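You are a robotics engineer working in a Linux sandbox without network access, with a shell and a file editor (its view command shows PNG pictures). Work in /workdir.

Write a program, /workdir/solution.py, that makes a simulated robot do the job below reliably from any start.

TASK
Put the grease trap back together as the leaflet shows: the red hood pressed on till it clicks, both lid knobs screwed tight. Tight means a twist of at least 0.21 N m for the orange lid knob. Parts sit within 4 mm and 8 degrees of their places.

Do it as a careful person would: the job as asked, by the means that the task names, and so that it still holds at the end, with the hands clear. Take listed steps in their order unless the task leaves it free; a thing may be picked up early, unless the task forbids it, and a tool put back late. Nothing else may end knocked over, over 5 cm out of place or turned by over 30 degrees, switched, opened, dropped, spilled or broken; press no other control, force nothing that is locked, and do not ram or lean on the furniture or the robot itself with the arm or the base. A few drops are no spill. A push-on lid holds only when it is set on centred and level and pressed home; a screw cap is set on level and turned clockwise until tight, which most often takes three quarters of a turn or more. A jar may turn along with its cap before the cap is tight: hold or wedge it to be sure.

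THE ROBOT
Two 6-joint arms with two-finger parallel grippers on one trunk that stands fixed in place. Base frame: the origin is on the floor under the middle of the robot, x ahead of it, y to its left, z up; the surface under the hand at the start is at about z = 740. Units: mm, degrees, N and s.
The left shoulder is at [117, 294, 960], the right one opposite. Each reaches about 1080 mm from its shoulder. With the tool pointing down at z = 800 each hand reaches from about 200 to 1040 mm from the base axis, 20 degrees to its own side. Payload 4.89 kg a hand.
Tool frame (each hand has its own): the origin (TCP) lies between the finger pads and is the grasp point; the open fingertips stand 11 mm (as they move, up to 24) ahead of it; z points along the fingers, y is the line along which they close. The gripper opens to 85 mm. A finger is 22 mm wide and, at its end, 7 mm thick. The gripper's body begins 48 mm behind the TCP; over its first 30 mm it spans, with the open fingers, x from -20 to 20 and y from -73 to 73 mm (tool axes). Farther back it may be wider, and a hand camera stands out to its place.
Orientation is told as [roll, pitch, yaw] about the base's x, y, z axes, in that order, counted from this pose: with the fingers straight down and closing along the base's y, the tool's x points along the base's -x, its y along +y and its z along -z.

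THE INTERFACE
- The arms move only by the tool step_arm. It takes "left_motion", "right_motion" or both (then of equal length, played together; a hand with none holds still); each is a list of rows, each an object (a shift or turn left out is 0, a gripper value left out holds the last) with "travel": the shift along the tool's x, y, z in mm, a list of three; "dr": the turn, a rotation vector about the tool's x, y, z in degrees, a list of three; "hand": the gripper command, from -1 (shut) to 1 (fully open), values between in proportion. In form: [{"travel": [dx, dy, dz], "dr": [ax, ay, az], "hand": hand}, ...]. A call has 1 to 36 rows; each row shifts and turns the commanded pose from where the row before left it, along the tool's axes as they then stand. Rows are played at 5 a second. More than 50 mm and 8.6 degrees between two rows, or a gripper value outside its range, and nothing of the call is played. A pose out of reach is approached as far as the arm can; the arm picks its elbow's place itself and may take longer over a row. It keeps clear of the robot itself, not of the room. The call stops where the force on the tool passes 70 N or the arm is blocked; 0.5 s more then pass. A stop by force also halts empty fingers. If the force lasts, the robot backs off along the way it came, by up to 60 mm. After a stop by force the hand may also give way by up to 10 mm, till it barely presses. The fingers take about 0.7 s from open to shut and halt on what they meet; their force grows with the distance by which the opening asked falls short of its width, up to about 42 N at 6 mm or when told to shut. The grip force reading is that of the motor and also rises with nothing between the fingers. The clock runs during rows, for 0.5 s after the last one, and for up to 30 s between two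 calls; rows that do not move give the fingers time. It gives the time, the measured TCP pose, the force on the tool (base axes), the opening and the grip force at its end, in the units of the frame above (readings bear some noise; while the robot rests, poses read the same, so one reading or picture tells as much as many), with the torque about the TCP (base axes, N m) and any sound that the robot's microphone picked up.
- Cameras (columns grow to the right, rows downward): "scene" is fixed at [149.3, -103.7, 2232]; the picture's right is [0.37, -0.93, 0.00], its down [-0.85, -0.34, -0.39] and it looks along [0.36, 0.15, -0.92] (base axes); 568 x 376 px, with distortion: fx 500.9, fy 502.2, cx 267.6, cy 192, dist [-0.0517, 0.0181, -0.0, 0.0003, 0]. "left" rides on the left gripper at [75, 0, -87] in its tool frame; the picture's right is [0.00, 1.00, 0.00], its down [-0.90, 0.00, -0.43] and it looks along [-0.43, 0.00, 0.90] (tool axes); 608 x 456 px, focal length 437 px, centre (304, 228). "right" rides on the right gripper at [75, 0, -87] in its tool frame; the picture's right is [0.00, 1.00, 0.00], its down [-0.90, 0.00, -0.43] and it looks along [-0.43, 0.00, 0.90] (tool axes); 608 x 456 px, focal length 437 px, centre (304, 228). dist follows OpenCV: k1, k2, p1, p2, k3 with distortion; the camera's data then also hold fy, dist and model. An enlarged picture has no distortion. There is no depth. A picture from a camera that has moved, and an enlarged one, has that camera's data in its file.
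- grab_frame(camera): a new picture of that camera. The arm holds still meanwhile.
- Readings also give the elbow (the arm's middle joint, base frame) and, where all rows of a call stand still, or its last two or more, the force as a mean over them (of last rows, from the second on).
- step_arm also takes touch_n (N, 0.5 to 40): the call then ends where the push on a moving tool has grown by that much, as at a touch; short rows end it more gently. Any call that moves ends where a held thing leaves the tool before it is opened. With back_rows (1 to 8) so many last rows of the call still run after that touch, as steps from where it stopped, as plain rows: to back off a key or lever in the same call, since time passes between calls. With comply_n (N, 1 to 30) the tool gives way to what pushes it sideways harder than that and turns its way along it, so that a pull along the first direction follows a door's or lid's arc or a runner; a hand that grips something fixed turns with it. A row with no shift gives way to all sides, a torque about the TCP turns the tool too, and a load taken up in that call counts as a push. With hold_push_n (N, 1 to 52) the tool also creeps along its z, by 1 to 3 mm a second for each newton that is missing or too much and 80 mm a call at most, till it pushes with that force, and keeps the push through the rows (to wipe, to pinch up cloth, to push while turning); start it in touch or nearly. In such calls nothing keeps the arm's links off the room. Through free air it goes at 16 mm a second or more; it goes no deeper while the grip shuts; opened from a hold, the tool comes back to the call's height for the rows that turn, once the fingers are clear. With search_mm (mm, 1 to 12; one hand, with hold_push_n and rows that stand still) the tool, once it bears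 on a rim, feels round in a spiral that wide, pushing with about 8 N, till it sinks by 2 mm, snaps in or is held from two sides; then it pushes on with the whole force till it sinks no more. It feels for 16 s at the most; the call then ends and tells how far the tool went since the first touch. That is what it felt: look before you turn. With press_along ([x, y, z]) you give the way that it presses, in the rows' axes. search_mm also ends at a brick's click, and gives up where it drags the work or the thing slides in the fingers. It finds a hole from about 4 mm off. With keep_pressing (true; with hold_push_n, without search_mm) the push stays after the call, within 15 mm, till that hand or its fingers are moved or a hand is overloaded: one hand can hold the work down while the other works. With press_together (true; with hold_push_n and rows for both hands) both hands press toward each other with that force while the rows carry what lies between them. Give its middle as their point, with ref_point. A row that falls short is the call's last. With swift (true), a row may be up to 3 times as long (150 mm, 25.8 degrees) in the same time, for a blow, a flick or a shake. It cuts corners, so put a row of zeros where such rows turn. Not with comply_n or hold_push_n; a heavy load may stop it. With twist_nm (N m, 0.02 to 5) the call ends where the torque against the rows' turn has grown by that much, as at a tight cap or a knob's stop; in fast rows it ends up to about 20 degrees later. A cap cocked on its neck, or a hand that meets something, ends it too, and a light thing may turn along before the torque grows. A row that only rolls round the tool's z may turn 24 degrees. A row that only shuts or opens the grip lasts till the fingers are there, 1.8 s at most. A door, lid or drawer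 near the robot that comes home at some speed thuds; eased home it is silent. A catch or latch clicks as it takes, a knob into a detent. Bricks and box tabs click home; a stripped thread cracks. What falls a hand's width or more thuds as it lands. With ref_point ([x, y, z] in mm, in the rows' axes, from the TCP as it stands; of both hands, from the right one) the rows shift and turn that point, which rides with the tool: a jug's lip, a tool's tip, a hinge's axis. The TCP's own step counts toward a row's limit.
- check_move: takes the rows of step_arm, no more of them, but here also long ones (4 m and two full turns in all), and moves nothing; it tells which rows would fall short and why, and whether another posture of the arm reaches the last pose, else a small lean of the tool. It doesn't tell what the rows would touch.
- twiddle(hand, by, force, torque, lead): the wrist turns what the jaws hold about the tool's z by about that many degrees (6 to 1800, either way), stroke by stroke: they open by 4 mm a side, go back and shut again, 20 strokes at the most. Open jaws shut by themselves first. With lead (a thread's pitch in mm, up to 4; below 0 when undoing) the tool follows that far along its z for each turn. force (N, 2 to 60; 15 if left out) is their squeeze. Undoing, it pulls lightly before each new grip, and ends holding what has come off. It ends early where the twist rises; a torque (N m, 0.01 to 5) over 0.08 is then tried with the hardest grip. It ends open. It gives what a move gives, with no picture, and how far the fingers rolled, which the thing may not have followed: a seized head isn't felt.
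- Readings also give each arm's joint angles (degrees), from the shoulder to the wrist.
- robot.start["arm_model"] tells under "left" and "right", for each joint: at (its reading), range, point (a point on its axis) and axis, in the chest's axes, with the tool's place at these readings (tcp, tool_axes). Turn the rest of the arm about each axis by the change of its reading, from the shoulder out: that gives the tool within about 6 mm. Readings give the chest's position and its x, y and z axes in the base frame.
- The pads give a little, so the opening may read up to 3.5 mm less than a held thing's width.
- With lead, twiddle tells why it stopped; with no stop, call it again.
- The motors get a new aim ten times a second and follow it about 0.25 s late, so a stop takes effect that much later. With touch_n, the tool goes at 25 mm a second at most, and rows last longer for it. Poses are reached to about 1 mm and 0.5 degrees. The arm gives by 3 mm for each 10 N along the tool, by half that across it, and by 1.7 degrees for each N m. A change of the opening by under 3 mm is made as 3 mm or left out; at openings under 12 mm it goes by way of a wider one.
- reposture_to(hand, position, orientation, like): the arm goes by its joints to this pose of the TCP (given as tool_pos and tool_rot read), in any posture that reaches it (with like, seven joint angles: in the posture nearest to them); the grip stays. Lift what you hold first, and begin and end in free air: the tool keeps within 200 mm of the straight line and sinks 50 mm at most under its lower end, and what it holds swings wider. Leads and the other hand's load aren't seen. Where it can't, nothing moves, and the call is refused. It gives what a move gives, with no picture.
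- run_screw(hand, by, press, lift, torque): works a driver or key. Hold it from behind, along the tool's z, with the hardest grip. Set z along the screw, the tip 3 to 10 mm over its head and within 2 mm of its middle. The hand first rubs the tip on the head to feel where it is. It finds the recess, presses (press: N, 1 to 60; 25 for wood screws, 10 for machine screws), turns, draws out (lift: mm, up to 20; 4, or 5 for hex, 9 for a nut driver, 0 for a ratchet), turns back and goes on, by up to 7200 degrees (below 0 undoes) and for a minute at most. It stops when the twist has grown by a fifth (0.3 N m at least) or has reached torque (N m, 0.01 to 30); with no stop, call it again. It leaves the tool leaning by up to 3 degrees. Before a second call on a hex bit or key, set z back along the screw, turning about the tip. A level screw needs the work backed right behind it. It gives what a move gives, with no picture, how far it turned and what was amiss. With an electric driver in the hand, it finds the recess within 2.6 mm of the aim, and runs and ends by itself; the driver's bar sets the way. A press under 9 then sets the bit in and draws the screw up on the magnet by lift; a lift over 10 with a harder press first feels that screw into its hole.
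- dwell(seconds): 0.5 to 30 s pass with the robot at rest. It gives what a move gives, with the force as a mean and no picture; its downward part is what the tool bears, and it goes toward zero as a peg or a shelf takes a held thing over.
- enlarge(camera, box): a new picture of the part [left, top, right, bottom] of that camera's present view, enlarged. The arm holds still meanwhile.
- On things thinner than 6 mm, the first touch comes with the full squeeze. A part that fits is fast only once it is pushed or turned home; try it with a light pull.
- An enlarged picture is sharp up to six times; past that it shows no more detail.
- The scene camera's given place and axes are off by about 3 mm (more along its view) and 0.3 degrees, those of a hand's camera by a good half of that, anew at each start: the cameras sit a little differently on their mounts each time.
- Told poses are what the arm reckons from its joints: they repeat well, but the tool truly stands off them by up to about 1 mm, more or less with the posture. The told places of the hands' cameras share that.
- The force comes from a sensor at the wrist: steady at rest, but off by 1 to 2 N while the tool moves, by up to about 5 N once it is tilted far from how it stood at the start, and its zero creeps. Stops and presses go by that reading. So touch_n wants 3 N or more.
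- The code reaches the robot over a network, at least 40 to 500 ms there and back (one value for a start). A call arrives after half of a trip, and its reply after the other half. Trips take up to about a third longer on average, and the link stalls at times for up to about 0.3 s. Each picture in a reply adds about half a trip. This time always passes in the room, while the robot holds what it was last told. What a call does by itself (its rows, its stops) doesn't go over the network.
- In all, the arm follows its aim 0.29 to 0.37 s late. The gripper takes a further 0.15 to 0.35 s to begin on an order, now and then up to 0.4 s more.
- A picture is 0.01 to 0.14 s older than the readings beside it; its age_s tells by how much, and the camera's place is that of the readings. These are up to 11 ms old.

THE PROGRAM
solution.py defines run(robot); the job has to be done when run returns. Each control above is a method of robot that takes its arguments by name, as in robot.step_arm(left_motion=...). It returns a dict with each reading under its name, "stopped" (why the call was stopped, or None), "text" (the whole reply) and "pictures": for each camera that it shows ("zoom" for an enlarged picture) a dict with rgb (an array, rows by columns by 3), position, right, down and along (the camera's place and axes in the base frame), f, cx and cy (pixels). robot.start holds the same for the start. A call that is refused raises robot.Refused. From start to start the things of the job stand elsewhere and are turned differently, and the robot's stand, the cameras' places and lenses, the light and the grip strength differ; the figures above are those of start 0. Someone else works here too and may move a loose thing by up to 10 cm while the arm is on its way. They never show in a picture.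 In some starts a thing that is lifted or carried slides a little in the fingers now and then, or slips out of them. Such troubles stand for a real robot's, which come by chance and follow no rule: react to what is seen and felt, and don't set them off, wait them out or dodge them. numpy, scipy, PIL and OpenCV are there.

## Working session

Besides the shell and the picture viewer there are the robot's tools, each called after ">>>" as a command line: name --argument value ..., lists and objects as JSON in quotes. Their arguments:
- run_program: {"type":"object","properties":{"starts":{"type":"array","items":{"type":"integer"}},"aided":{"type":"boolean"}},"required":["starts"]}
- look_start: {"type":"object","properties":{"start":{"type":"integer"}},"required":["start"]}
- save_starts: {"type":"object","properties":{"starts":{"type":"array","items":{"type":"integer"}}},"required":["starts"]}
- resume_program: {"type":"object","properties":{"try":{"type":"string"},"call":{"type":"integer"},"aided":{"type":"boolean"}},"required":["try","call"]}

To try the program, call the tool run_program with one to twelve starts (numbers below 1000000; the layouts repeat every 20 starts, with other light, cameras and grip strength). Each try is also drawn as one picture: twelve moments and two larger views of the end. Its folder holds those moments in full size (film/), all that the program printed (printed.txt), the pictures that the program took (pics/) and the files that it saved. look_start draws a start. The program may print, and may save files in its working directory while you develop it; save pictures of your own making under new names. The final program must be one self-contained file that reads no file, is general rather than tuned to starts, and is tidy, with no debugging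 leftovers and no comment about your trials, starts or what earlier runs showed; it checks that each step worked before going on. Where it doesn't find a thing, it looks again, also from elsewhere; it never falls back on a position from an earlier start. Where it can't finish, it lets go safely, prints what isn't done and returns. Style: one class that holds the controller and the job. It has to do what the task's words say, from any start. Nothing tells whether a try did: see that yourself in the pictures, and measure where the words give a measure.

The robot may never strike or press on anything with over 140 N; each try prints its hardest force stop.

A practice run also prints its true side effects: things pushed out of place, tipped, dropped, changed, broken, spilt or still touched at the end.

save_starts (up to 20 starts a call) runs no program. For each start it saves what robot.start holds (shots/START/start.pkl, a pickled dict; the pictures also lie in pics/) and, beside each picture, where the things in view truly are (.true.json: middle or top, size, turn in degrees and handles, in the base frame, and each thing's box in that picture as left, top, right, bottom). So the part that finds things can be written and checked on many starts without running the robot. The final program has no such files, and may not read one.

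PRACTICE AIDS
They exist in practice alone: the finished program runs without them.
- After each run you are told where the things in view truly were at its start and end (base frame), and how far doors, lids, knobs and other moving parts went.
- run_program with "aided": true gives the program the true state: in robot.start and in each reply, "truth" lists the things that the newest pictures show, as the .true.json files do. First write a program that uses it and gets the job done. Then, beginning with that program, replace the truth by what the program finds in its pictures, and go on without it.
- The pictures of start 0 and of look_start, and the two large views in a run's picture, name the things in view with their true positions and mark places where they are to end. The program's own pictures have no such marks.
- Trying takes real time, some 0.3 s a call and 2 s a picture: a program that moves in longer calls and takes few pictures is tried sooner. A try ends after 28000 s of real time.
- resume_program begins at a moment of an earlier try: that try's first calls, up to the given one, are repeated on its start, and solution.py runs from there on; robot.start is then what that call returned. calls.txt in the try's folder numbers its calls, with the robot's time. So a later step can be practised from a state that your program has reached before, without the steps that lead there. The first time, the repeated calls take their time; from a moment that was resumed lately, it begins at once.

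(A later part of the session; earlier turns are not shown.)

View /workdir/tmp/m.png

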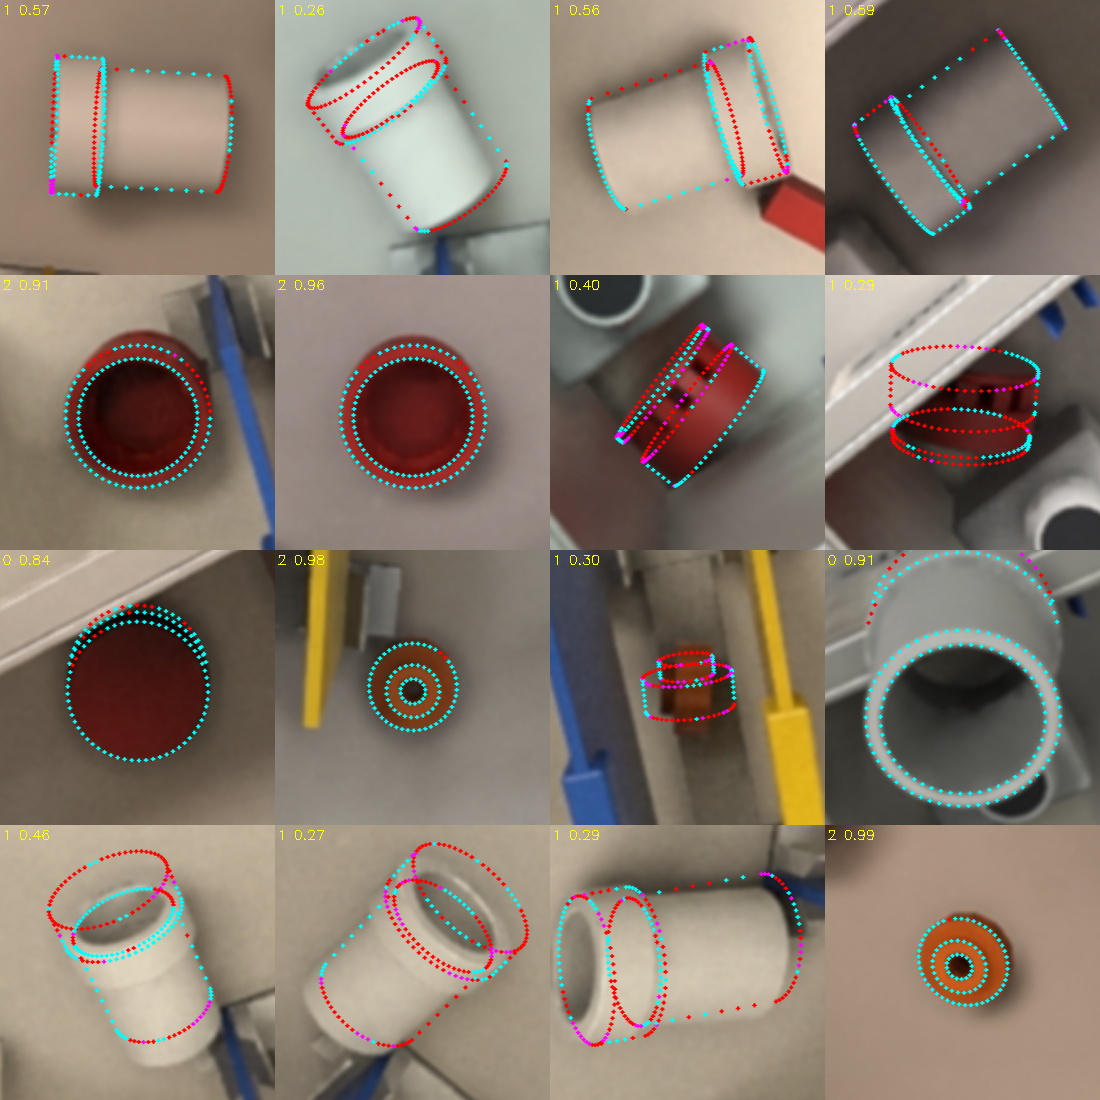

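```bash
cd /workdir && ls && ls src tmp | head -120 && wc -l src/*.py && cat build.sh && cat src/a_shapes.py
```

```text
base.py
build.sh
pics
runs
shots
solution.py
src
start0
tmp
src:
a_shapes.py
b_vision.py
c_arm.py
d_job.py
z_dev.py

tmp:
c.npy
cases.py
col.py
dev.py
e1.py
e2.py
e3.py
e4.py
e5.py
e6.py
e7.py
e8.py
ed.py
leaf.png
m.png
m1.png
meas.py
meas2.py
mont.py
q1.py
q10.py
q11.py
q12.pkl
q12.py
q13.py
q14.py
q15.py
q2.py
q20.py
q21.py
q22.py
q3.pkl
q3.py
q4.py
q5.py
q6.py
q7.py
q8.pkl
q8.py
q9.py
reach.py
sc0.png
sc1.png
src_023
sum.sh
t.png
t_check.py
t_find.py
t_plan.py
t_slide.py
t_stud.py
tri.py
x.py
x1.py
x2.py
x_base.py
x_drop.py
x_resume.py
  288 src/a_shapes.py
  228 src/b_vision.py
   78 src/c_arm.py
  576 src/d_job.py
   85 src/z_dev.py
 1255 total
#!/bin/bash
cd /workdir
cat src/a_shapes.py src/b_vision.py src/c_arm.py src/d_job.py > solution.py
[ "$1" = dev ] && cat src/z_dev.py >> solution.py
[ -n "$2" ] && cat "$2" >> solution.py
python3 -c "import ast;ast.parse(open('solution.py').read())" && wc -l solution.py
"""Puts the grease trap back together in the leaflet's order: standpipe, hood,
the two plates, basket, lid and the two lid knobs.

Things are found by fitting their known edges to the pictures of the hand cameras.
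Units are mm, degrees, N and N m; a pose is a 4x4 matrix. A thing's own frame lies
in the middle of its underside, with x along its length (the trap's x points to its
outlet) and y along the line on which the fingers close.
"""
import itertools
from contextlib import suppress
from functools import cache
from types import SimpleNamespace

import cv2
import numpy as np
from numpy.linalg import inv, norm
from scipy.spatial.transform import Rotation

TABLE = 740.0
HANDS = ("left", "right")
UP = np.array([0.0, 0.0, 1.0])


# ---------------------------------------------------------------- poses

def rigid(position=(0, 0, 0), turn=(0, 0, 0)):
    """A pose from a position and a rotation vector."""
    pose = np.eye(4)
    pose[:3, :3] = Rotation.from_rotvec(turn, degrees=True).as_matrix()
    pose[:3, 3] = position
    return pose


def upright(position=(0, 0, 0), yaw=0.0):
    return rigid(position, (0, 0, yaw))


def pointing_down(position=(0, 0, 0), yaw=0.0, lean=0.0):
    """A tool pose; the camera faces along yaw, and lean swings the fingertips that way."""
    return upright(position, yaw) @ rigid(turn=(0, 180 - lean, 0))


def raised(pose, height):
    return rigid(height * UP) @ pose


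def apply(pose, points):
    return np.asarray(points) @ pose[:3, :3].T + pose[:3, 3]


def turn_of(pose):
    return Rotation.from_matrix(pose[:3, :3]).as_rotvec(degrees=True)


def yaw_of(pose):
    return np.degrees(np.arctan2(-pose[0, 1], pose[1, 1]))


def lean_of(pose):
    return -np.degrees(np.arcsin(pose[2, 0]))


def wrap(angle, period=360.0):
    return (angle + period / 2) % period - period / 2


def apart(a, b):
    """The level distance between two poses."""
    return norm(a[:2, 3] - b[:2, 3])


def nearest_way(pose, like, is_round=False):
    """The pose of a thing that is alike both ways round, or all round, turned to be nearest to like."""
    turn = yaw_of(like) - yaw_of(pose)
    return pose @ upright(yaw=turn if is_round else turn - wrap(turn, 180))


def centred(held):
    """A part's pose in the tool frame once the pads have closed on it."""
    pitch = np.degrees(np.arctan2(held[0, 2], held[2, 2]))
    return rigid(held[:3, 3] * (1, 0, 1), (0, pitch, 0))


# ---------------------------------------------------------------- shapes
# An edge sample is a row: point, tangent, the normals of its two faces, and whether
# it also shows where both faces are in view.

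def box(half_x, half_y, low, high, x=0.0, y=0.0):
    return np.array([[x - half_x, y - half_y, low], [x + half_x, y + half_y, high]], float)


def corners(solid):
    return np.array(list(itertools.product(*solid.T)))


def line(a, b, normal_1=UP, normal_2=UP, crease=True):
    a, b = np.array(a, float), np.array(b, float)
    length = norm(b - a)
    count = int(np.clip(length / 6, 5, 24))
    along = (np.arange(count)[:, None] + 1) / (count + 1)
    rest = np.r_[(b - a) / length, normal_1, normal_2, crease]
    return np.c_[a + along * (b - a), np.tile(rest, (count, 1))]


def loop(half_x, half_y, z):
    """A rectangle on a top face."""
    ends = [(-half_x, -half_y, z), (half_x, -half_y, z), (half_x, half_y, z), (-half_x, half_y, z)]
    return np.vstack([line(ends[i - 1], ends[i]) for i in range(4)])


def block(solid, crease=True):
    """The edges of a box, save the very short ones."""
    edges, unit = [], np.eye(3)
    for axis, side_1, side_2 in itertools.product(range(3), (0, 1), (0, 1)):
        i, j = (axis + 1) % 3, (axis + 2) % 3
        ends = solid.copy()
        ends[:, i], ends[:, j] = solid[side_1, i], solid[side_2, j]
        if norm(ends[1] - ends[0]) >= 4 and (crease or axis < 2):
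            edges.append(line(*ends, unit[i] * (2 * side_1 - 1), unit[j] * (2 * side_2 - 1), crease))
    return np.vstack(edges)


def ring(radius, z, x=0.0, half=0):
    """A circle on a top face; or, with half 1 or -1, the near or far half of one, wherever it is seen from."""
    angle = np.linspace(0, 2 * np.pi, int(np.clip(3 * radius, 16, 60)), endpoint=False)
    out = np.c_[np.cos(angle), np.sin(angle), 0 * angle]
    normal = half * out if half else np.tile(UP, (len(angle), 1))
    return np.c_[radius * out + (x, 0, z), np.cross(UP, out), normal, normal, np.ones(len(angle))]


def tube(radius, low, high):
    """The rims of an upright cylinder, and lines of which two show as its sides in any view."""
    rims = [ring(radius, z, half=1) for z in (low, high)]
    rims[0][:, 9:12], rims[1][:, 9:12] = -UP, UP
    side = line((radius, 0, low), (radius, 0, high), (1, -0.133, 0), (1, 0.133, 0), crease=False)
    return np.vstack(rims + [moved(upright(yaw=yaw), side) for yaw in range(0, 360, 15)])


def moved(pose, edges):
    return np.c_[apply(pose, edges[:, :3]), (edges[:, 3:12].reshape(-1, 3) @ pose[:3, :3].T).reshape(-1, 9), edges[:, 12]]


def shape(name, solids, edges, level, marks, colour, is_round=False, outline=None, tilts=(), foot=0.0, **more):
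    """level: the height of the outline that is searched for; marks: points of the thing's colour;
    tilts: the angles about its x at which it may also stand; foot: the height at which it is stored."""
    solids, edges = np.array(solids), np.vstack(edges)
    if outline is None:
        outline = edges[(abs(edges[:, 2] - level) < 1.5) & (edges[:, 5] == 0)]
    return SimpleNamespace(name=name, solids=solids, edges=edges, level=level, outline=outline, colour=colour,
                           marks={colour: marks} if colour else marks, is_round=is_round, tilts=tilts, foot=foot,
                           top=solids[:, 1, 2].max(), screens=solids[:0] if is_round else solids, **more)


def screened(thing, pose, others):
    """The thing at a pose, partly hidden by others: pairs of thing and pose, all square to it."""
    boxes = [np.sort(apply(inv(pose) @ at, solid), axis=0) for other, at in others for solid in other.solids]
    return SimpleNamespace(**{**vars(thing), "screens": np.array([*thing.screens, *boxes])})


def part(name, colour, solids, edges, level, marks, width, tips, seat, entry, margin=24.0, **more):
    """width: between the fingers; tips: height of the fingertips on the part; margin: extra opening
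    to take it; seat: its pose in the trap; entry: height in the trap at which it starts to go in."""
    return shape(name, solids, edges, level, marks, colour, width=width, tips=tips, seat=seat, entry=entry,
                 margin=margin, **more)


def on_its_side(thing, colour, tubes, droop, holds):
    """A round part that lies with its top toward x. tubes: its steps, as radius, from and to."""
    radius, half = max(tubes)[0], thing.top / 2
    pose = rigid((0, 0, radius - droop / 4), (0, 90 + droop, 0)) @ rigid(-half * UP)
    sides = [line((low - half, s * r, 0), (high - half, s * r, 0)) for r, low, high in tubes for s in (-1, 1)]
    ends = [line((s * half, -r, 0), (s * half, r, 0)) for s, (r, _, _) in zip((-1, 1), tubes)]
    way = shape(thing.name, [box(half, radius, 0, 2 * radius)], [moved(pose, tube(*size)) for size in tubes], radius,
                ring(half / 2, 1.7 * radius), colour, outline=np.vstack(sides + ends), width=thing.width, holds=holds)
    way.screens = way.screens[:0]
    return way


def upside_down(thing, rings, level, marks, holds):
    return shape(thing.name, thing.solids, rings, level, marks, thing.colour, True, width=thing.width, holds=holds)


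def plate(name, colour, height, slot):
    sheet, tab = box(79.6, 2, 0, height - 1), box(24.7, 5.8, height - 19, height - 0.5)
    rim = [edge for edge in block(sheet) if abs(edge[0]) > tab[1, 0] or edge[2] < tab[0, 2]]
    return part(name, colour, [sheet, tab], [rim, block(tab)], height - 1,
                line((-70, 0, height - 1), (70, 0, height - 1)), width=12, tips=height - 18,
                seat=upright((slot, 0, 4), 90), entry=RIM, foot=6, tilts=(-5, -2.5, 2.5, 5))


RIM, STUD_X, STUD_TOP, LID_TOP, SPIGOT_X = 135.0, 147.0, 155.0, 139.0, 90.0
SLOTS = {"yellow": -34.0, "blue": 46.0}
THREAD_PITCH = 1.25

WALLS = [box(129, 1.5, 0, RIM, y=s * 82.5) for s in (-1, 1)] + [box(1.5, 84, 0, RIM, x=s * 127.5) for s in (-1, 1)]
FLANGE = [box(162, 7, RIM - 2, RIM, y=s * 88) for s in (-1, 1)] + [box(18, 95, RIM - 2, RIM, x=s * 144) for s in (-1, 1)]
STUDS = [box(4, 4, RIM, STUD_TOP, x=s * STUD_X) for s in (-1, 1)]
GUIDES = [box(6.9, 4.5, 60, 129, x=x, y=s * 76.5) for x in SLOTS.values() for s in (-1, 1)]
TRAP = shape("trap", WALLS + FLANGE + STUDS,
             [loop(126, 81, RIM - 0.3), loop(162, 94.8, RIM - 0.3), ring(12.3, 62.3, SPIGOT_X)]
             + [line((x, y, 125), (x, y, 75)) for guide in GUIDES for x in guide[:, 0]
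                for y in guide[:, 1] if abs(y) < 75],
             RIM, {colour: np.array([(x + side, y, z) for side in (-5, 5) for y in (-74, 74) for z in (110, 120)])
                   for colour, x in SLOTS.items()}, None)
STUD = shape("stud", [box(4, 4, 0, 16)], [ring(3.3, 16, half=-1)], 16, ring(1.5, 16), "bright", is_round=True)

PIPE = part("standpipe", "bright", [box(20, 20, 0, 58)],
            [ring(20, 57.8), ring(17, 57.8), ring(23.3, 0, half=1), ring(23.3, 15.3, half=1)],
            58, ring(18.5, 58), width=40, tips=32, seat=upright((SPIGOT_X, 0, 44)), entry=62,
            is_round=True)
HOOD = part("hood", "red", [box(24, 24, 0, 26)],
            [ring(23.9, 25.2), ring(24.9, 0.3, half=1), ring(24.9, 13.6, half=1)],
            25, ring(16, 26), width=50, tips=3, seat=upright((SPIGOT_X, 0, 92)), entry=102,
            is_round=True, margin=20)
BAFFLE = plate("blue baffle", "blue", 127, SLOTS["blue"])
WEIR = plate("yellow weir plate", "yellow", 109, SLOTS["yellow"])
BASKET = part("basket", "green", [box(77, 40, 0, 56), box(76.6, 6.9, 90, 103.3)],
              [block(box(77, 40, 0, 56)), block(box(76.6, 6.9, 90, 103.3))], 56,
              line((-70, 0, 104), (70, 0, 104)), width=14, tips=85, seat=upright((-83.7, 0, 22), 90), entry=RIM)
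LID = part("lid", "dark", [box(162, 95, 0, 4), box(49, 9, 24, 37)],
           [block(box(162, 95, 0, 4), crease=False), loop(48.9, 8.5, 37.5)]
           + [ring(4.7, 4, s * STUD_X) for s in (-1, 1)],
           4, loop(110, 65, 4), width=18, tips=19, seat=upright((0, 0, RIM)), entry=STUD_TOP)
KNOB = part("lid knob", "orange", [box(15, 15, 0, 17)],
            [ring(15.6, 17), ring(4.4, 16.3), ring(15.7, 5.5, half=1)], 17, ring(10, 17),
            width=32, tips=4, seat=upright((0, 0, LID_TOP + 4.5)), entry=STUD_TOP, is_round=True)
KNOB_SEATS = [rigid((s * STUD_X, 0, 0)) @ KNOB.seat for s in (-1, 1)]
SEATED_LID = screened(LID, LID.seat, [(KNOB, seat) for seat in KNOB_SEATS])

# The ways in which a fallen part may rest; holds are where the fingertips take it.
LYING_BASKET = [box(28, 77, 0, 80), box(6.7, 76.6, 33, 47, x=68.6)]
FALLEN = [
    on_its_side(PIPE, "pale", [(23.3, 0, 15.3), (20, 15.3, 58)], 5, [(2, 0, 15)]),
    on_its_side(HOOD, "red", [(24.9, 0, 13.6), (23.9, 23, 25.5)], 4, [(1, 0, 21)]),
    on_its_side(KNOB, "orange", [(9.3, 0, 5.5), (15.6, 5.5, 17)], 0, [(1, 0, 11.5)]),
    upside_down(HOOD, [ring(24.9, 26), ring(20.5, 26)], 26, ring(22.5, 26), [(-3, 0, 13)]),
    upside_down(KNOB, [ring(15.6, 11.5), ring(9.3, 17), ring(4.4, 17)], 11.5, ring(7, 17), [(-1, 0, 7.5)]),
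    shape("basket", LYING_BASKET, [block(solid) for solid in LYING_BASKET], 80, line((68.6, -70, 47), (68.6, 70, 47)),
          "green", width=6, holds=[(29.5, -74, 33), (29.5, 74, 33)]),
]
PARTS = (PIPE, HOOD, BAFFLE, WEIR, BASKET, LID, KNOB)
STAND = np.array([box(76, 45, 0, 32)])
FINGER_HALF_WIDTH = 11.0


def fingertip(width):
    """How far the fingertips stand ahead of the TCP at an opening."""
    return 24.7 - 57.2 * (1 - np.sqrt(1 - (width / 114.3 - 0.094) ** 2))


def finger_boxes(width):
    """The fingers and their links, in the tool frame."""
    tip, gap = fingertip(width), width / 2
    sizes = [(11.5, 0, 8, tip - 40, tip + 0.5), (13, 4, 17, tip - 50, tip - 8),
             (16, 0, 28, tip - 60, tip - 32), (20, 10, 40, -60, tip - 44)]
    return [box(x, (far - near) / 2, low, high, y=s * (gap + (near + far) / 2))
            for x, near, far, low, high in sizes for s in (-1, 1)]


@cache
def hand_points(width):
    """Points over the outside of the fingers, the gripper's body, the wrist and the camera."""
    body = [box(20, 70, -78, -48), box(42, 60, -150, -78), box(40, 40, -280, -150), box(25, 25, -115, -66, x=75)]
    grids = [np.meshgrid(*[np.linspace(a, b, 2 + int((b - a) / 25)) for a, b in solid.T])
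             for solid in finger_boxes(width) + body]
    return np.vstack([np.reshape(grid, (3, -1)).T for grid in grids])


def grasp_of(thing, lean):
    """The tool's pose in a part's frame as it holds that part."""
    middle = thing.tips + min(8.0, 0.4 * (thing.top - thing.tips)) + 5 * np.sin(np.radians(abs(lean)))
    beyond = (middle - thing.tips - FINGER_HALF_WIDTH * np.sin(np.radians(abs(lean)))) / np.cos(np.radians(lean))
    return pointing_down((0, 0, middle), 0, lean) @ rigid((0, 0, beyond - fingertip(thing.width)))


def hover_height(thing):
    """How far over its seat a part hangs clear of the trap."""
    return max(thing.entry, RIM) + 10 - thing.seat[2, 3]


def clearance(points, obstacles):
    """The least distance from the points to the obstacles, which are pairs of pose and boxes."""
    least = np.inf
    for pose, solids in obstacles:
        local = apply(inv(pose), points)[:, None]
        outside = np.maximum(np.maximum(solids[:, 0] - local, local - solids[:, 1]), 0)
        least = min(least, norm(outside, axis=2).min())
    return least
```

```bash
cd /workdir && cat src/b_vision.py
```

```text
# ---------------------------------------------------------------- seeing

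HUES = {"red": (-20, 12), "orange": (13, 33), "yellow": (36, 64), "green": (85, 170), "blue": (195, 245)}

# How far a fit may stray from its first guess: x, y, z and the turns about them, in the thing's frame.
STANDING = (30, 30, 0.4, 0.03, 0.03, 20)
TILTED = (30, 30, 0.4, 1, 0.03, 20)
NEARLY_KNOWN = (3, 3, 0.4, 0.03, 0.03, 1.5)
ANY_HEIGHT = (30, 30, 5, 0.03, 0.03, 20)
IN_HAND = (1.0, 0.5, 1.5, 0.1, 0.1, 0.2)
SLIDING = (0.05, 0.2, 1.5, 0.05, 0.05, 0.1)
CAMERA_PLAY = (2, 2, 2, 0.25, 0.25, 0.25)


def edge_directions(image, blur, faint):
    """The doubled direction of a picture's edges: of length 1 where they run clear and straight."""
    dx, dy = (cv2.Sobel(image, -1, *order, scale=1 / 8) for order in ((1, 0), (0, 1)))
    xx, yy, xy = (cv2.GaussianBlur((a * b).sum(axis=2), (0, 0), blur) for a, b in ((dx, dx), (dy, dy), (dx, dy)))
    return np.dstack([yy - xx, -2 * xy]) / (xx + yy + faint)[..., None]


def doubled(directions):
    angle = 2 * np.arctan2(directions[:, 1], directions[:, 0])
    return np.c_[np.cos(angle), np.sin(angle)]


def make_view(picture, camera, covers):
    """A picture made ready for measuring; covers are the point sets of things that block the view."""
    rgb = picture["rgb"].astype(np.float32)
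    view = SimpleNamespace(image=cv2.GaussianBlur(rgb, (0, 0), 0.8), pose=camera, f=picture["f"],
                           centre=np.array([picture["cx"], picture["cy"]]) - 0.5)
    view.directions = edge_directions(view.image, 1.5, 0.01)
    view.usable = np.zeros(rgb.shape[:2], np.uint8)
    view.usable[3:-3, 3:-3] = 1
    hide(view, covers)
    hue, saturation, value = cv2.split(cv2.cvtColor(view.image / 255, cv2.COLOR_RGB2HSV))
    hue = (hue + 60) % 360 - 60
    view.colours = {name: (hue > low) & (hue < high) & (value > 0.08)
                    & (saturation > (0.35 if name in ("green", "blue") else 0.5))
                    for name, (low, high) in HUES.items()}
    span = np.ones((int(view.f / 40) | 1,) * 2, np.uint8)
    view.colours["bright"] = (saturation < 0.4) & (value > 1.06 * cv2.morphologyEx(value, cv2.MORPH_OPEN, span))
    view.colours["dark"] = (saturation < 0.4) & (value < 0.65 * np.percentile(value[view.usable > 0], 90))
    view.colours["pale"] = (saturation < 0.4) & ~view.colours["dark"]
    return view


def hide(view, covers):
    for points in covers:
        hull = cv2.convexHull(np.clip(project(view, points), -9999, 9999).round().astype(np.int32))
        cv2.fillConvexPoly(view.usable, hull, 0)


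def project(view, points):
    local = apply(inv(view.pose), points)
    return view.f * local[:, :2] / np.maximum(local[:, 2:], 1) + view.centre


def lookup(mask, pixels):
    """The mask's values at these pixels; False outside the picture."""
    column, row = pixels.round().astype(int).T
    inside = (column >= 0) & (column < mask.shape[1]) & (row >= 0) & (row < mask.shape[0])
    return inside & (mask[row * inside, column * inside] > 0)


def in_sight(view, thing, pose, points):
    """Which of the thing's points neither its own boxes nor the hand hide."""
    ray = (apply(inv(pose), view.pose[:3, 3]) - points)[:, None] + 1e-9
    low = (thing.screens[:, 0] + 0.6 - points[:, None]) / ray
    high = (thing.screens[:, 1] - 0.6 - points[:, None]) / ray
    enters, leaves = np.minimum(low, high).max(axis=2), np.maximum(low, high).min(axis=2)
    hidden = ((enters < leaves) & (leaves > 0)).any(axis=1)
    return ~hidden & lookup(view.usable, project(view, apply(pose, points)))


def visible_edges(view, thing, pose):
    edges = thing.edges
    to_eye = apply(inv(pose), view.pose[:3, 3]) - edges[:, :3]
    first, second = ((edges[:, k:k + 3] * to_eye).sum(axis=1) > 0 for k in (6, 9))
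    edges = edges[(first ^ second) | (first & (edges[:, 12] > 0))]
    return edges[in_sight(view, thing, pose, edges[:, :3])]


def match_edges(view, pose, edges, span):
    """For each edge sample: its normal in the picture, how far along it the picture's edge
    lies, whether there is one within the span (pixels), and whether the two truly agree."""
    pixels = project(view, apply(pose, edges[:, :3]))
    tangent = project(view, apply(pose, edges[:, :3] + 0.1 * edges[:, 3:6])) - pixels
    tangent /= norm(tangent, axis=1, keepdims=True) + 1e-9
    normal = tangent[:, ::-1] * (-1, 1)
    steps = np.arange(-span - 1, span + 1.1, 0.5)
    grid = pixels[:, None] + steps[:, None] * normal[:, None]
    profile = sum(cv2.remap(view.image, (grid + side * tangent[:, None]).astype(np.float32), None,
                            cv2.INTER_LINEAR, borderMode=cv2.BORDER_REPLICATE) for side in (-2, 0, 2)) / 3
    slope = norm(profile[:, 2:] - profile[:, :-2], axis=2)
    before, here, after, steps = slope[:, :-2], slope[:, 1:-1], slope[:, 2:], steps[2:-2]
    peaks = ((here > before) & (here >= after) & (here > 3)) * np.sqrt(here) * np.exp(-(steps / span) ** 2)
    best = np.arange(len(edges)), peaks.argmax(axis=1)
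    bend = np.minimum(before[best] - 2 * here[best] + after[best], -1e-6)
    miss, found = steps[best[1]] + np.clip(0.25 * (before[best] - after[best]) / bend, -0.3, 0.3), peaks[best] > 0
    column, row = pixels.round().astype(int).T
    is_parallel = (view.directions[row, column] * doubled(tangent)).sum(axis=1) > 0.35
    return normal, miss, found, found & (abs(miss) < 1.2) & is_parallel


def fit(thing, guess, views, play, spans=(8, 5, 3, 2, 1.5), camera_play=None):
    """Moves a thing from its guessed pose till its edges lie on those of the views. With
    camera_play the camera's seat on the hand is fitted too, and the views are put right.
    Gives the pose, the share of the edges that were found, and the camera's shift."""
    play = np.r_[play, camera_play or np.full(6, 1e-4)]
    if thing.is_round:
        play[5] = 1e-4
    state, cameras, support = np.zeros(12), [view.pose for view in views], 0.0
    pose, shift = guess, np.eye(4)
    for span in np.repeat(spans, 2):
        matrix, vector, hits = np.diag(play ** -2.0), -state * play ** -2.0, []
        for view in views:
            edges = visible_edges(view, thing, pose)
            if len(edges) < 8:
                continue
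            normal, miss, found, agrees = match_edges(view, pose, edges, span)
            to_camera = inv(view.pose) @ pose
            seen = apply(to_camera, edges[:, :3])
            pull = np.c_[normal, -(normal * seen[:, :2]).sum(axis=1) / seen[:, 2]] * view.f / seen[:, 2:]
            local = pull @ to_camera[:3, :3]
            rows = np.c_[local, np.radians(np.cross(edges[:, :3], local)), -pull, -np.radians(np.cross(seen, pull))]
            weight = found / (1 + (3 * miss / span) ** 2) * min(1.0, 120 / len(edges)) * 4 / span ** 2
            matrix += rows.T @ (rows * weight[:, None])
            vector += rows.T @ (miss * weight)
            hits.extend(agrees)
        if not hits:
            break
        state += np.linalg.solve(matrix, vector)
        pose, support = guess @ rigid(state[:3], state[3:6]), np.mean(hits)
        if camera_play:
            shift = rigid(state[6:9], state[9:])
            for view, camera in zip(views, cameras):
                view.pose = camera @ shift
    return SimpleNamespace(pose=pose, support=support, shift=shift)


def paint_share(view, thing, pose):
    """The share of a thing's marks in view that have their colour."""
    hits = []
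    for colour, points in thing.marks.items():
        points = points[in_sight(view, thing, pose, points[:, :3]), :3]
        near = cv2.dilate(view.colours[colour].astype(np.uint8), np.ones((3, 3), np.uint8))
        hits.extend(lookup(near, project(view, apply(pose, points))))
    return np.mean(hits) if len(hits) > 3 else 0.0


def rate(view, thing, result):
    """A fit's score, by its edges and its colours, and its pose."""
    return result.support * paint_share(view, thing, result.pose), result.pose


def best_first(rated):
    return sorted(rated, key=lambda entry: -entry[0])


def edge_field(view, thing, origin, size, cell):
    """The picture laid flat on the level of origin, as the doubled direction of its edges."""
    to_camera = inv(view.pose)
    lens = np.array([[view.f, 0, view.centre[0]], [0, view.f, view.centre[1]], [0, 0, 1]])
    warp = lens @ np.c_[to_camera[:3, :2] * cell, apply(to_camera, origin)]

    def flat(image):
        return cv2.warpPerspective(image, warp, (size, size), flags=cv2.INTER_LINEAR | cv2.WARP_INVERSE_MAP)

    gate = cv2.erode(flat(view.usable), np.ones((5, 5), np.uint8))
    if thing.colour:
        gate &= flat(cv2.dilate(view.colours[thing.colour].astype(np.uint8), np.ones((9, 9), np.uint8)))
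    return edge_directions(flat(cv2.GaussianBlur(view.image, (0, 0), cell / 3)), 1.0, 20) * gate[..., None]


def outline_places(view, thing, floor, middle, radius, count):
    """The poses within a square round middle at which the thing's outline best matches the picture."""
    outline = thing.outline
    extent = norm(outline[:, :2], axis=1).max()
    cell = float(np.clip(extent / 40, min(1.5, extent / 8), 3.0))
    half, reach = int(extent / cell) + 2, int(radius / cell)
    origin = np.r_[middle[:2] - (half + reach) * cell, floor + thing.level]
    field = edge_field(view, thing, origin, 2 * (half + reach) + 1, cell)
    if not field.any():
        return []
    left, top, width, height = cv2.boundingRect(field.any(axis=2).astype(np.uint8))
    left, top = max(0, left - half), max(0, top - half)
    field = field[top:top + height + 2 * half + 1, left:left + width + 2 * half + 1]
    if min(field.shape[:2]) <= 2 * half:
        return []
    best, best_yaw = -1.0, 0.0
    for yaw in [0] if thing.is_round else range(0, 180, 3):
        spin = upright(yaw=yaw)
        column, row = (apply(spin, outline[:, :3])[:, :2] / cell + half).round().astype(int).T
        template = np.zeros((2 * half + 1, 2 * half + 1, 2), np.float32)
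        np.add.at(template, (row, column), doubled(apply(spin, outline[:, 3:6])) / len(outline))
        score = cv2.matchTemplate(field, template, cv2.TM_CCORR)
        best_yaw, best = np.where(score > best, yaw, best_yaw), np.maximum(score, best)
    places = []
    for _ in range(count):
        _, score, _, (column, row) = cv2.minMaxLoc(best)
        if score < 0.25:
            break
        position = origin[:2] + (np.array([column + left, row + top]) + half) * cell
        places.append(upright((*position, floor), best_yaw[row, column]))
        cv2.circle(best, (column, row), int(min(20, extent) / cell), -1.0, -1)
    return places


def find(view, thing, floor, near=None, play=STANDING):
    """The thing's likely poses in a view, standing at the height floor: pairs of score and pose, best first."""
    if near is None:
        axis, eye = view.pose[:3, 2], view.pose[:3, 3]
        middle, radius = eye + axis * (floor - eye[2]) / axis[2], eye[2] - floor
    else:
        middle, radius = near[:3, 3], 160
    found = []
    for place in outline_places(view, thing, floor, middle, radius, 8):
        guesses = [place @ upright(yaw=yaw) for yaw in ((0,) if thing.is_round else (0, 180))]
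        rated = [rate(view, thing, fit(thing, guess, [view], play, (5, 3, 2)))
                 for guess in guesses if paint_share(view, thing, guess) > 0.2]
        if rated and 0.2 < rated[0][0] < 0.7:
            guesses = [place @ rigid(thing.level * UP, (tilt, 0, 0)) @ rigid(-thing.level * UP) for tilt in thing.tilts]
            rated += [rate(view, thing, fit(thing, guess, [view], TILTED, (5, 3, 2))) for guess in guesses]
        found += best_first(rated)[:1]
    return best_first(found)
```

```bash
cd /workdir && cat src/c_arm.py && sed -n 1,300p src/d_job.py
```

```text
# ---------------------------------------------------------------- the arms

SIDE = {"left": 1, "right": -1}
CAMERA = rigid((75, 0, -87), (0, -25.5, 0)) @ upright(yaw=90)
MAX_STRETCH, MAX_ROLL = 808.0, 160.0
CLEAR_HEIGHT = TABLE + 190
OPEN, SHUT, LET_GO = 85.0, 0.0, 8.0
LOOKOUTS = ((-45, 360, -10), (0, 360, -10), (45, 360, -10), (30, 560, 0), (5, 560, 0), (-20, 560, 0), (-45, 560, 0))


def shoulder(hand):
    return np.array([60.0, 420.0 * SIDE[hand], 960.0])


def posture(hand, pose):
    """How far the arm is stretched at a tool pose, and how far its last joint is rolled."""
    wrist = pose[:3, 3] - 242 * pose[:3, 2] - shoulder(hand)
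    heading = np.arctan2(wrist[1], wrist[0]) + SIDE[hand] * np.arcsin(134 / max(134, norm(wrist[:2])))
    ahead = np.array([np.cos(heading), np.sin(heading), 0])
    link = np.cross(pose[:3, 2], np.cross(UP, ahead))
    end = wrist - 100 * link / norm(link)
    return np.hypot(end @ ahead, end[2]), wrap(yaw_of(pose) - np.degrees(heading))


def within_reach(hand, pose):
    """The pose, drawn toward the shoulder as far as need be."""
    inward = (shoulder(hand) - pose[:3, 3]) * (1, 1, 0)
    while (excess := posture(hand, pose)[0] - MAX_STRETCH) > 0:
        pose = rigid(inward / norm(inward) * (excess + 0.1)) @ pose
    return pose


def lookout(hand, bearing, distance, lean=0.0, height=380.0):
    """A pose high over the table; the bearing counts toward the hand's own side."""
    yaw = bearing * SIDE[hand]
    position = apply(upright(shoulder(hand), yaw), (distance, 0, 0))
    return pointing_down((*position[:2], TABLE + height), yaw, lean)


def viewpoint(hand, pose, height, back=0.0, roll=0.0):
    """A tool pose over a place on the table, drawn back toward the shoulder."""
    way = pose[:3, 3] - shoulder(hand)
    yaw = np.degrees(np.arctan2(way[1], way[0]))
    position = apply(upright((*pose[:2, 3], TABLE), yaw), (-back, 0, height))
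    return pointing_down(position, yaw + roll)


def between(start, goal, step, degrees=8.0):
    """Evenly spaced poses after start, up to goal."""
    shift, turn = goal[:3, 3] - start[:3, 3], turn_of(inv(start) @ goal)
    count = int(np.ceil(max(norm(shift) / step, norm(turn) / degrees) - 1e-6))
    return [rigid(shift * k / count) @ start @ rigid(turn=turn * k / count) for k in range(1, count + 1)]


def sweep(hand, start, goal, step):
    """Like between, but turning the way round that the last joint allows."""
    rolled = posture(hand, goal)[1] - posture(hand, start)[1]
    turn = rolled + wrap(yaw_of(goal) - yaw_of(start) - rolled)
    middle = pointing_down((start[:3, 3] + goal[:3, 3]) / 2, yaw_of(start) + turn / 2,
                           (lean_of(start) + lean_of(goal)) / 2)
    return between(start, middle, step) + between(middle, goal, step)


def arrival(start, goal):
    """A path that ends with a turn of the wrist, whose last joint ignores very small orders."""
    aside = upright(goal[:3, 3], 3) @ rigid(-goal[:3, 3]) @ goal
    return between(start, aside, 20) + between(aside, goal, 20, 1.5)


def effort(hand, pose, needed_rise, wanted_rise):
    """How awkward a pose is for an arm that has to rise from it; infinite if it can't."""
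    stretch, roll = posture(hand, pose)
    if abs(roll) > MAX_ROLL or max(stretch, posture(hand, raised(pose, needed_rise))[0]) > MAX_STRETCH:
        return np.inf
    lifted = posture(hand, raised(pose, wanted_rise))[0]
    return (roll / 90) ** 2 + max(0, lifted - 740) / 40 + max(0, lifted - MAX_STRETCH) / 4


# ---------------------------------------------------------------- the job

ATTEMPTS = 7
FOUND, LIKELY, SURE = 0.45, 0.58, 0.68
NUDGES = ((0, 0), (1.3, 0), (-1.3, 0))
TWIST_AIMED, TWIST_NEEDED = 0.38, 0.29


class Trouble(Exception):
    """A step didn't work out."""


def new_item(thing):
    """A thing on the table: its pose there, its seat in the trap once it is put in,
    and the places where the fingers found nothing."""
    return SimpleNamespace(thing=thing, pose=None, seat=None, is_lost=False, empty=[])


def cheapest(plans):
    best = min(plans, key=lambda plan: plan.cost)
    if best.cost == np.inf:
        raise Trouble(f"no hand can bring the {best.thing.name} to its place")
    return best


class GreaseTrapJob:
    """The controller and the job. A plan tells how one hand takes an item and sets it on its seat."""

    def __init__(self, robot):
        self.robot = robot
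        self.readings = robot.start
        self.aim = {hand: self.tool(hand) for hand in HANDS}
        self.camera_shift = {}
        self.parked = set()
        self.carrying = None
        self.clicked = False
        self.stand = None
        self.trap, *self.items = [new_item(thing) for thing in (TRAP, *PARTS, KNOB)]

    def run(self):
        to_do = list(self.items)
        try:
            self.persist(self.survey)
            for item in self.items:
                plan = self.persist(self.place, item)
                if item.thing is HOOD:
                    self.persist(self.press_hood, plan)
                if item.thing is KNOB:
                    self.persist(self.screw_knob, plan)
                to_do.pop(0)
            print("The grease trap is back together.")
        except Trouble:
            print("Not done:", ", ".join(item.thing.name for item in to_do))
        for hand in HANDS:
            with suppress(Trouble):
                self.persist(self.park, hand)

    def persist(self, step, *arguments):
        """Does a step; after trouble, lets go safely and tries again."""
        for _ in range(ATTEMPTS):
            try:
                return step(*arguments)
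            except Trouble as trouble:
                print(f"Trouble: {trouble}.")
                self.put_back()
        raise Trouble("out of attempts")

    # ------------------------------------------------------------ moving

    def tool(self, hand):
        pose = rigid(self.readings[f"{hand}_tool_pos"])
        pose[:3, :3] = Rotation.from_euler("xyz", self.readings[f"{hand}_tool_rot"], degrees=True).as_matrix()
        return pose @ pointing_down()

    def width(self, hand):
        return self.readings[f"{hand}_grip_width"]

    def is_gripping(self, plan):
        return abs(self.width(plan.hand) - plan.thing.width) < 3.5

    def step(self, hand, rows, **options):
        self.parked.discard(hand)
        try:
            self.readings = self.robot.step_arm(**{f"{hand}_motion": rows}, **options)
        except self.robot.Refused as refusal:
            raise Trouble(refusal) from refusal
        self.clicked |= any(sound in str(self.readings.get("heard")) for sound in ("snap", "click"))
        return self.readings["stopped"]

    def track(self, hand, expected=None):
        """Keeps account of the commanded pose, round which the measured one scatters."""
        pose = self.tool(hand)
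        if expected is not None:
            miss = inv(expected) @ pose
            if norm(miss[:3, 3]) < 1.8 and norm(turn_of(miss)) < 0.9:
                pose = expected @ rigid(0.3 * miss[:3, 3], 0.3 * turn_of(miss))
        self.aim[hand] = pose

    def follow(self, hand, path, opening=None, opening_row=0, **guard):
        """Plays a path of poses, one a row. Tells whether a guard ended it early."""
        path = (path or [self.aim[hand]])
        path = path + path[-1:] * 2
        for first in range(0, len(path), 36):
            poses = path[first:first + 36]
            moves = [inv(a) @ b for a, b in zip([self.aim[hand]] + poses, poses)]
            rows = [{"travel": move[:3, 3].round(3).tolist(), "dr": turn_of(move).round(3).tolist()} for move in moves]
            if opening is not None and 0 <= opening_row - first < 36:
                rows[opening_row - first]["hand"] = 2 * opening / OPEN - 1
            stopped = self.step(hand, rows, **guard)
            self.track(hand, None if stopped else poses[-1])
            if self.carrying and not self.is_gripping(self.carrying):
                raise Trouble(f"the {self.carrying.thing.name} left the fingers")
            if stopped and not guard:
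                raise Trouble(stopped)
            if stopped:
                return True
        return False

    def move(self, hand, goal, step=25.0, **options):
        return self.follow(hand, between(self.aim[hand], goal, step), **options)

    def travel(self, hand, goal, opening=None):
        """Goes to the goal with the other hand out of the way."""
        self.park(HANDS[hand == "left"])
        self.fly(hand, goal, opening)

    def fly(self, hand, goal, opening=None):
        """Goes to the goal, or as near as the arm reaches, over the top of everything."""
        low = CLEAR_HEIGHT + (self.carrying.grasp[2, 3] if self.carrying else 25)
        up, over = (raised(pose, max(0.0, low - pose[2, 3])) for pose in (self.aim[hand], goal))
        rise, path = between(self.aim[hand], up, 30), [self.aim[hand]]
        for pose in rise + sweep(hand, up, over, 42) + between(over, goal, 30):
            path += between(path[-1], within_reach(hand, pose), 49, 8.5)
        self.follow(hand, path[1:], opening, len(rise))

    def park(self, hand):
        if hand not in self.parked:
            self.fly(hand, lookout(hand, 40, 460), OPEN)
            self.parked.add(hand)

    def set_opening(self, hand, opening):
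        self.step(hand, [{"hand": 2 * opening / OPEN - 1}])

    def push_down(self, hand, force, **options):
        down = self.tool(hand)[:3, :3].T @ -UP
        self.step(hand, [{}] * 8, hold_push_n=force, press_along=down.tolist(), **options)
        self.track(hand)

    # ------------------------------------------------------------ looking

    def look(self, hand):
        picture = self.robot.grab_frame(camera=hand)["pictures"][hand]
        tool = rigid(self.readings[f"{hand}_tool_pos"])
        tool[:3, :3] = np.array([picture["right"], picture["down"], picture["along"]]).T @ CAMERA[:3, :3].T
        covers = [apply(tool, corners(solid)) for solid in finger_boxes(self.width(hand))]
        view = make_view(picture, tool @ CAMERA @ self.camera_shift.get(hand, np.eye(4)), covers)
        view.tool = tool
        return view

    def put_in(self):
        return [(item.thing, item.seat) for item in self.items if item.seat is not None]

    def landmark(self):
        """What now shows of the trap, and the pose of that in the trap."""
        if any(thing is LID for thing, _ in self.put_in()):
            return SEATED_LID, LID.seat
        return screened(TRAP, np.eye(4), self.put_in()), np.eye(4)

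    def candidates(self, view, item, near=None):
        """Where the item may be in a view, as pairs of score and pose, best first."""
        thing, offset = self.landmark() if item is self.trap else (item.thing, np.eye(4))
        found = find(view, thing, TABLE + item.thing.foot + offset[2, 3], near)
        if near is not None:
            found.append(rate(view, thing, fit(thing, near @ offset, [view], STANDING)))
        found = [(score, pose @ inv(offset)) for score, pose in found if score >= FOUND]
        if item is not self.trap:
            taken = [(self.trap.pose, np.array([box(150, 85, 0, RIM)]))]
            taken += [(twin.pose, twin.thing.solids) for twin in self.items if twin is not item
                      and twin.thing is item.thing and twin.pose is not None and twin.seat is None]
            taken += [(pose, np.array([box(8, 8, -10, 20)])) for pose in item.empty]
            found = [(score, pose) for score, pose in found
                     if apart(pose, self.trap.pose) < 750 and clearance([raised(pose, 5)[:3, 3]], taken) > 0]
        elif thing is SEATED_LID:
            found = [(score, nearest_way(pose, item.pose)) for score, pose in found]
        return sorted(found, key=lambda pair: -pair[0])

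    def survey(self):
        """Looks over the table with both hands and finds the trap and every part."""
        views = []
        for hand, place in itertools.product(HANDS, LOOKOUTS):
            self.travel(hand, lookout(hand, *place), OPEN)
            views.append(self.look(hand))
        for item in [self.trap] + self.items:
            found = [pair for view in views for pair in self.candidates(view, item)]
            score, item.pose = max(found, key=lambda pair: pair[0], default=(0, None))
            if score < SURE:
                self.search(item)
        one, other = (item.pose for item in self.items if item.thing.foot)
        self.stand = upright((*(one + other)[:2, 3] / 2, TABLE), yaw_of(one))

    def search(self, item):
        """Finds an item: first round the place where it was last seen, then all over the table."""
        if item.pose is not None and (self.inspect(item, item.pose) or self.stand_up(item)):
            return
        for aside, hand, (bearing, distance, lean) in itertools.product((-1, 1), HANDS, LOOKOUTS):
            self.travel(hand, lookout(hand, bearing + 10 * aside, distance, lean + 8 * aside), OPEN)
            if any(self.inspect(item, pose) for _, pose in self.candidates(self.look(hand), item)[:2]):
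                return
        raise Trouble(f"the {item.thing.name} is nowhere to be seen")

    def inspect(self, item, near):
        """Looks for the item round a pose, from up to three sides; tells whether it is there."""
        hand = min(HANDS, key=lambda hand: apart(near, rigid(shoulder(hand))) + 100 * (hand in self.parked))
        height = 240 + 0.5 * (item.thing.top + item.thing.solids[..., 0].max())
        for roll in (0, 70, -70):
            self.travel(hand, viewpoint(hand, near, height, 30, roll), OPEN)
            found = self.candidates(self.look(hand), item, near)
            if found and found[0][0] >= (LIKELY if roll else SURE):
                item.pose, item.is_lost = found[0][1], False
                return True
        return False

    def lose(self, item):
        item.is_lost = True
        raise Trouble(f"the {item.thing.name} is not where it was")

    def calibrate(self, hand):
        """Finds how the camera truly sits on the hand, from views of the trap with the wrist turned."""
        views = []
        for back, height, roll in ((170, 350, 0), (0, 390, -115), (0, 390, 0), (0, 390, 115)):
            self.travel(hand, viewpoint(hand, self.trap.pose, height, back, roll), OPEN)
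            views.append(self.look(hand))
        thing, offset = self.landmark()
        found = [pair for view in views for pair in self.candidates(view, self.trap, self.trap.pose)]
        _, pose = max(found, key=lambda pair: pair[0], default=(0, self.trap.pose))
        pose = upright((*pose[:2, 3], TABLE), yaw_of(pose))
        result = fit(thing, pose @ offset, views, STANDING, (12, 8, 5, 3, 2, 1.5), CAMERA_PLAY)
        if result.support < LIKELY:
            self.lose(self.trap)
        self.camera_shift[hand], self.trap.pose = result.shift, result.pose @ inv(offset)

    def sight_trap(self, view):
        """Brings the pose of the trap, which stands loose, up to date; tells whether it is still about there."""
        thing, offset = self.landmark()
        result = fit(thing, self.trap.pose @ offset, [view], NEARLY_KNOWN)
        if result.support > LIKELY:
            self.trap.pose = result.pose @ inv(offset)
        return result.support > LIKELY

    def sight_stud(self, view, seat):
        """Corrects the trap's pose by the stud under a knob's seat, round which the lid has some play."""
        expected = self.trap.pose @ rigid((*seat[:2, 3], LID_TOP))
        result = fit(STUD, expected, [view], NEARLY_KNOWN, (4, 3, 2, 1.5))
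        if result.support > SURE and apart(result.pose, expected) < 2.5:
            self.trap.pose = rigid((result.pose - expected)[:3, 3]) @ self.trap.pose

    def sight_held(self, view, plan):
        """Takes account of how far the held part has slid up or down in the fingers."""
        seen = view.tool @ plan.seen
        unmoved, *moved = [fit(plan.thing, raised(seen, height), [view], SLIDING, (4, 2))
                           for height in sorted(range(-20, 15, 2), key=abs)]
        best = max(moved, key=lambda result: result.support)
        if best.support < unmoved.support + 0.12:
            best = unmoved
        slide = rigid((inv(seen) @ best.pose)[2, 3] * UP)
        if abs(slide[2, 3]) > 1.2:
            plan.held, plan.seen = plan.held @ slide, plan.seen @ slide

    def sits(self, hand, item, seat):
        """Looks, from several sides if need be, whether a part sits on that seat."""
        around = [(thing, at) for thing, at in [(TRAP, np.eye(4))] + self.put_in() if not thing.is_round]
        thing = screened(item.thing, seat, [pair for pair in around if pair[0] is not item.thing])
        for roll in (0, -50, 50, 0):
            expected = self.trap.pose @ seat
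            overhead = pointing_down((*expected[:2, 3], TABLE + 280), yaw_of(self.aim[hand]), lean_of(self.aim[hand]))
            self.travel(hand, viewpoint(hand, expected, 330, 0, roll) if roll else overhead, OPEN)
            view = self.look(hand)
            if item.thing is not LID and not self.sight_trap(view):
                self.search(self.trap)
                continue
            score, pose = rate(view, thing, fit(thing, self.trap.pose @ seat, [view], ANY_HEIGHT, (4, 3, 2, 1.5)))
            error = inv(self.trap.pose @ seat) @ pose
            if score > FOUND and norm(error[:2, 3]) < 4 and -8 < error[2, 3] < 4 and abs(yaw_of(error)) < 4:
                return True
        return False

    # ------------------------------------------------------------ planning

    def obstacles(self, item):
        return [(self.trap.pose, TRAP.solids), (self.stand, STAND)] + [
            (other.pose if other.seat is None else self.trap.pose @ other.seat, other.thing.solids)
            for other in self.items if other is not item]

    def free_seats(self, thing):
        if thing is not KNOB:
            return [thing.seat]
        return [seat for seat in KNOB_SEATS if all(apart(seat, taken) > 1 for _, taken in self.put_in())]
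```

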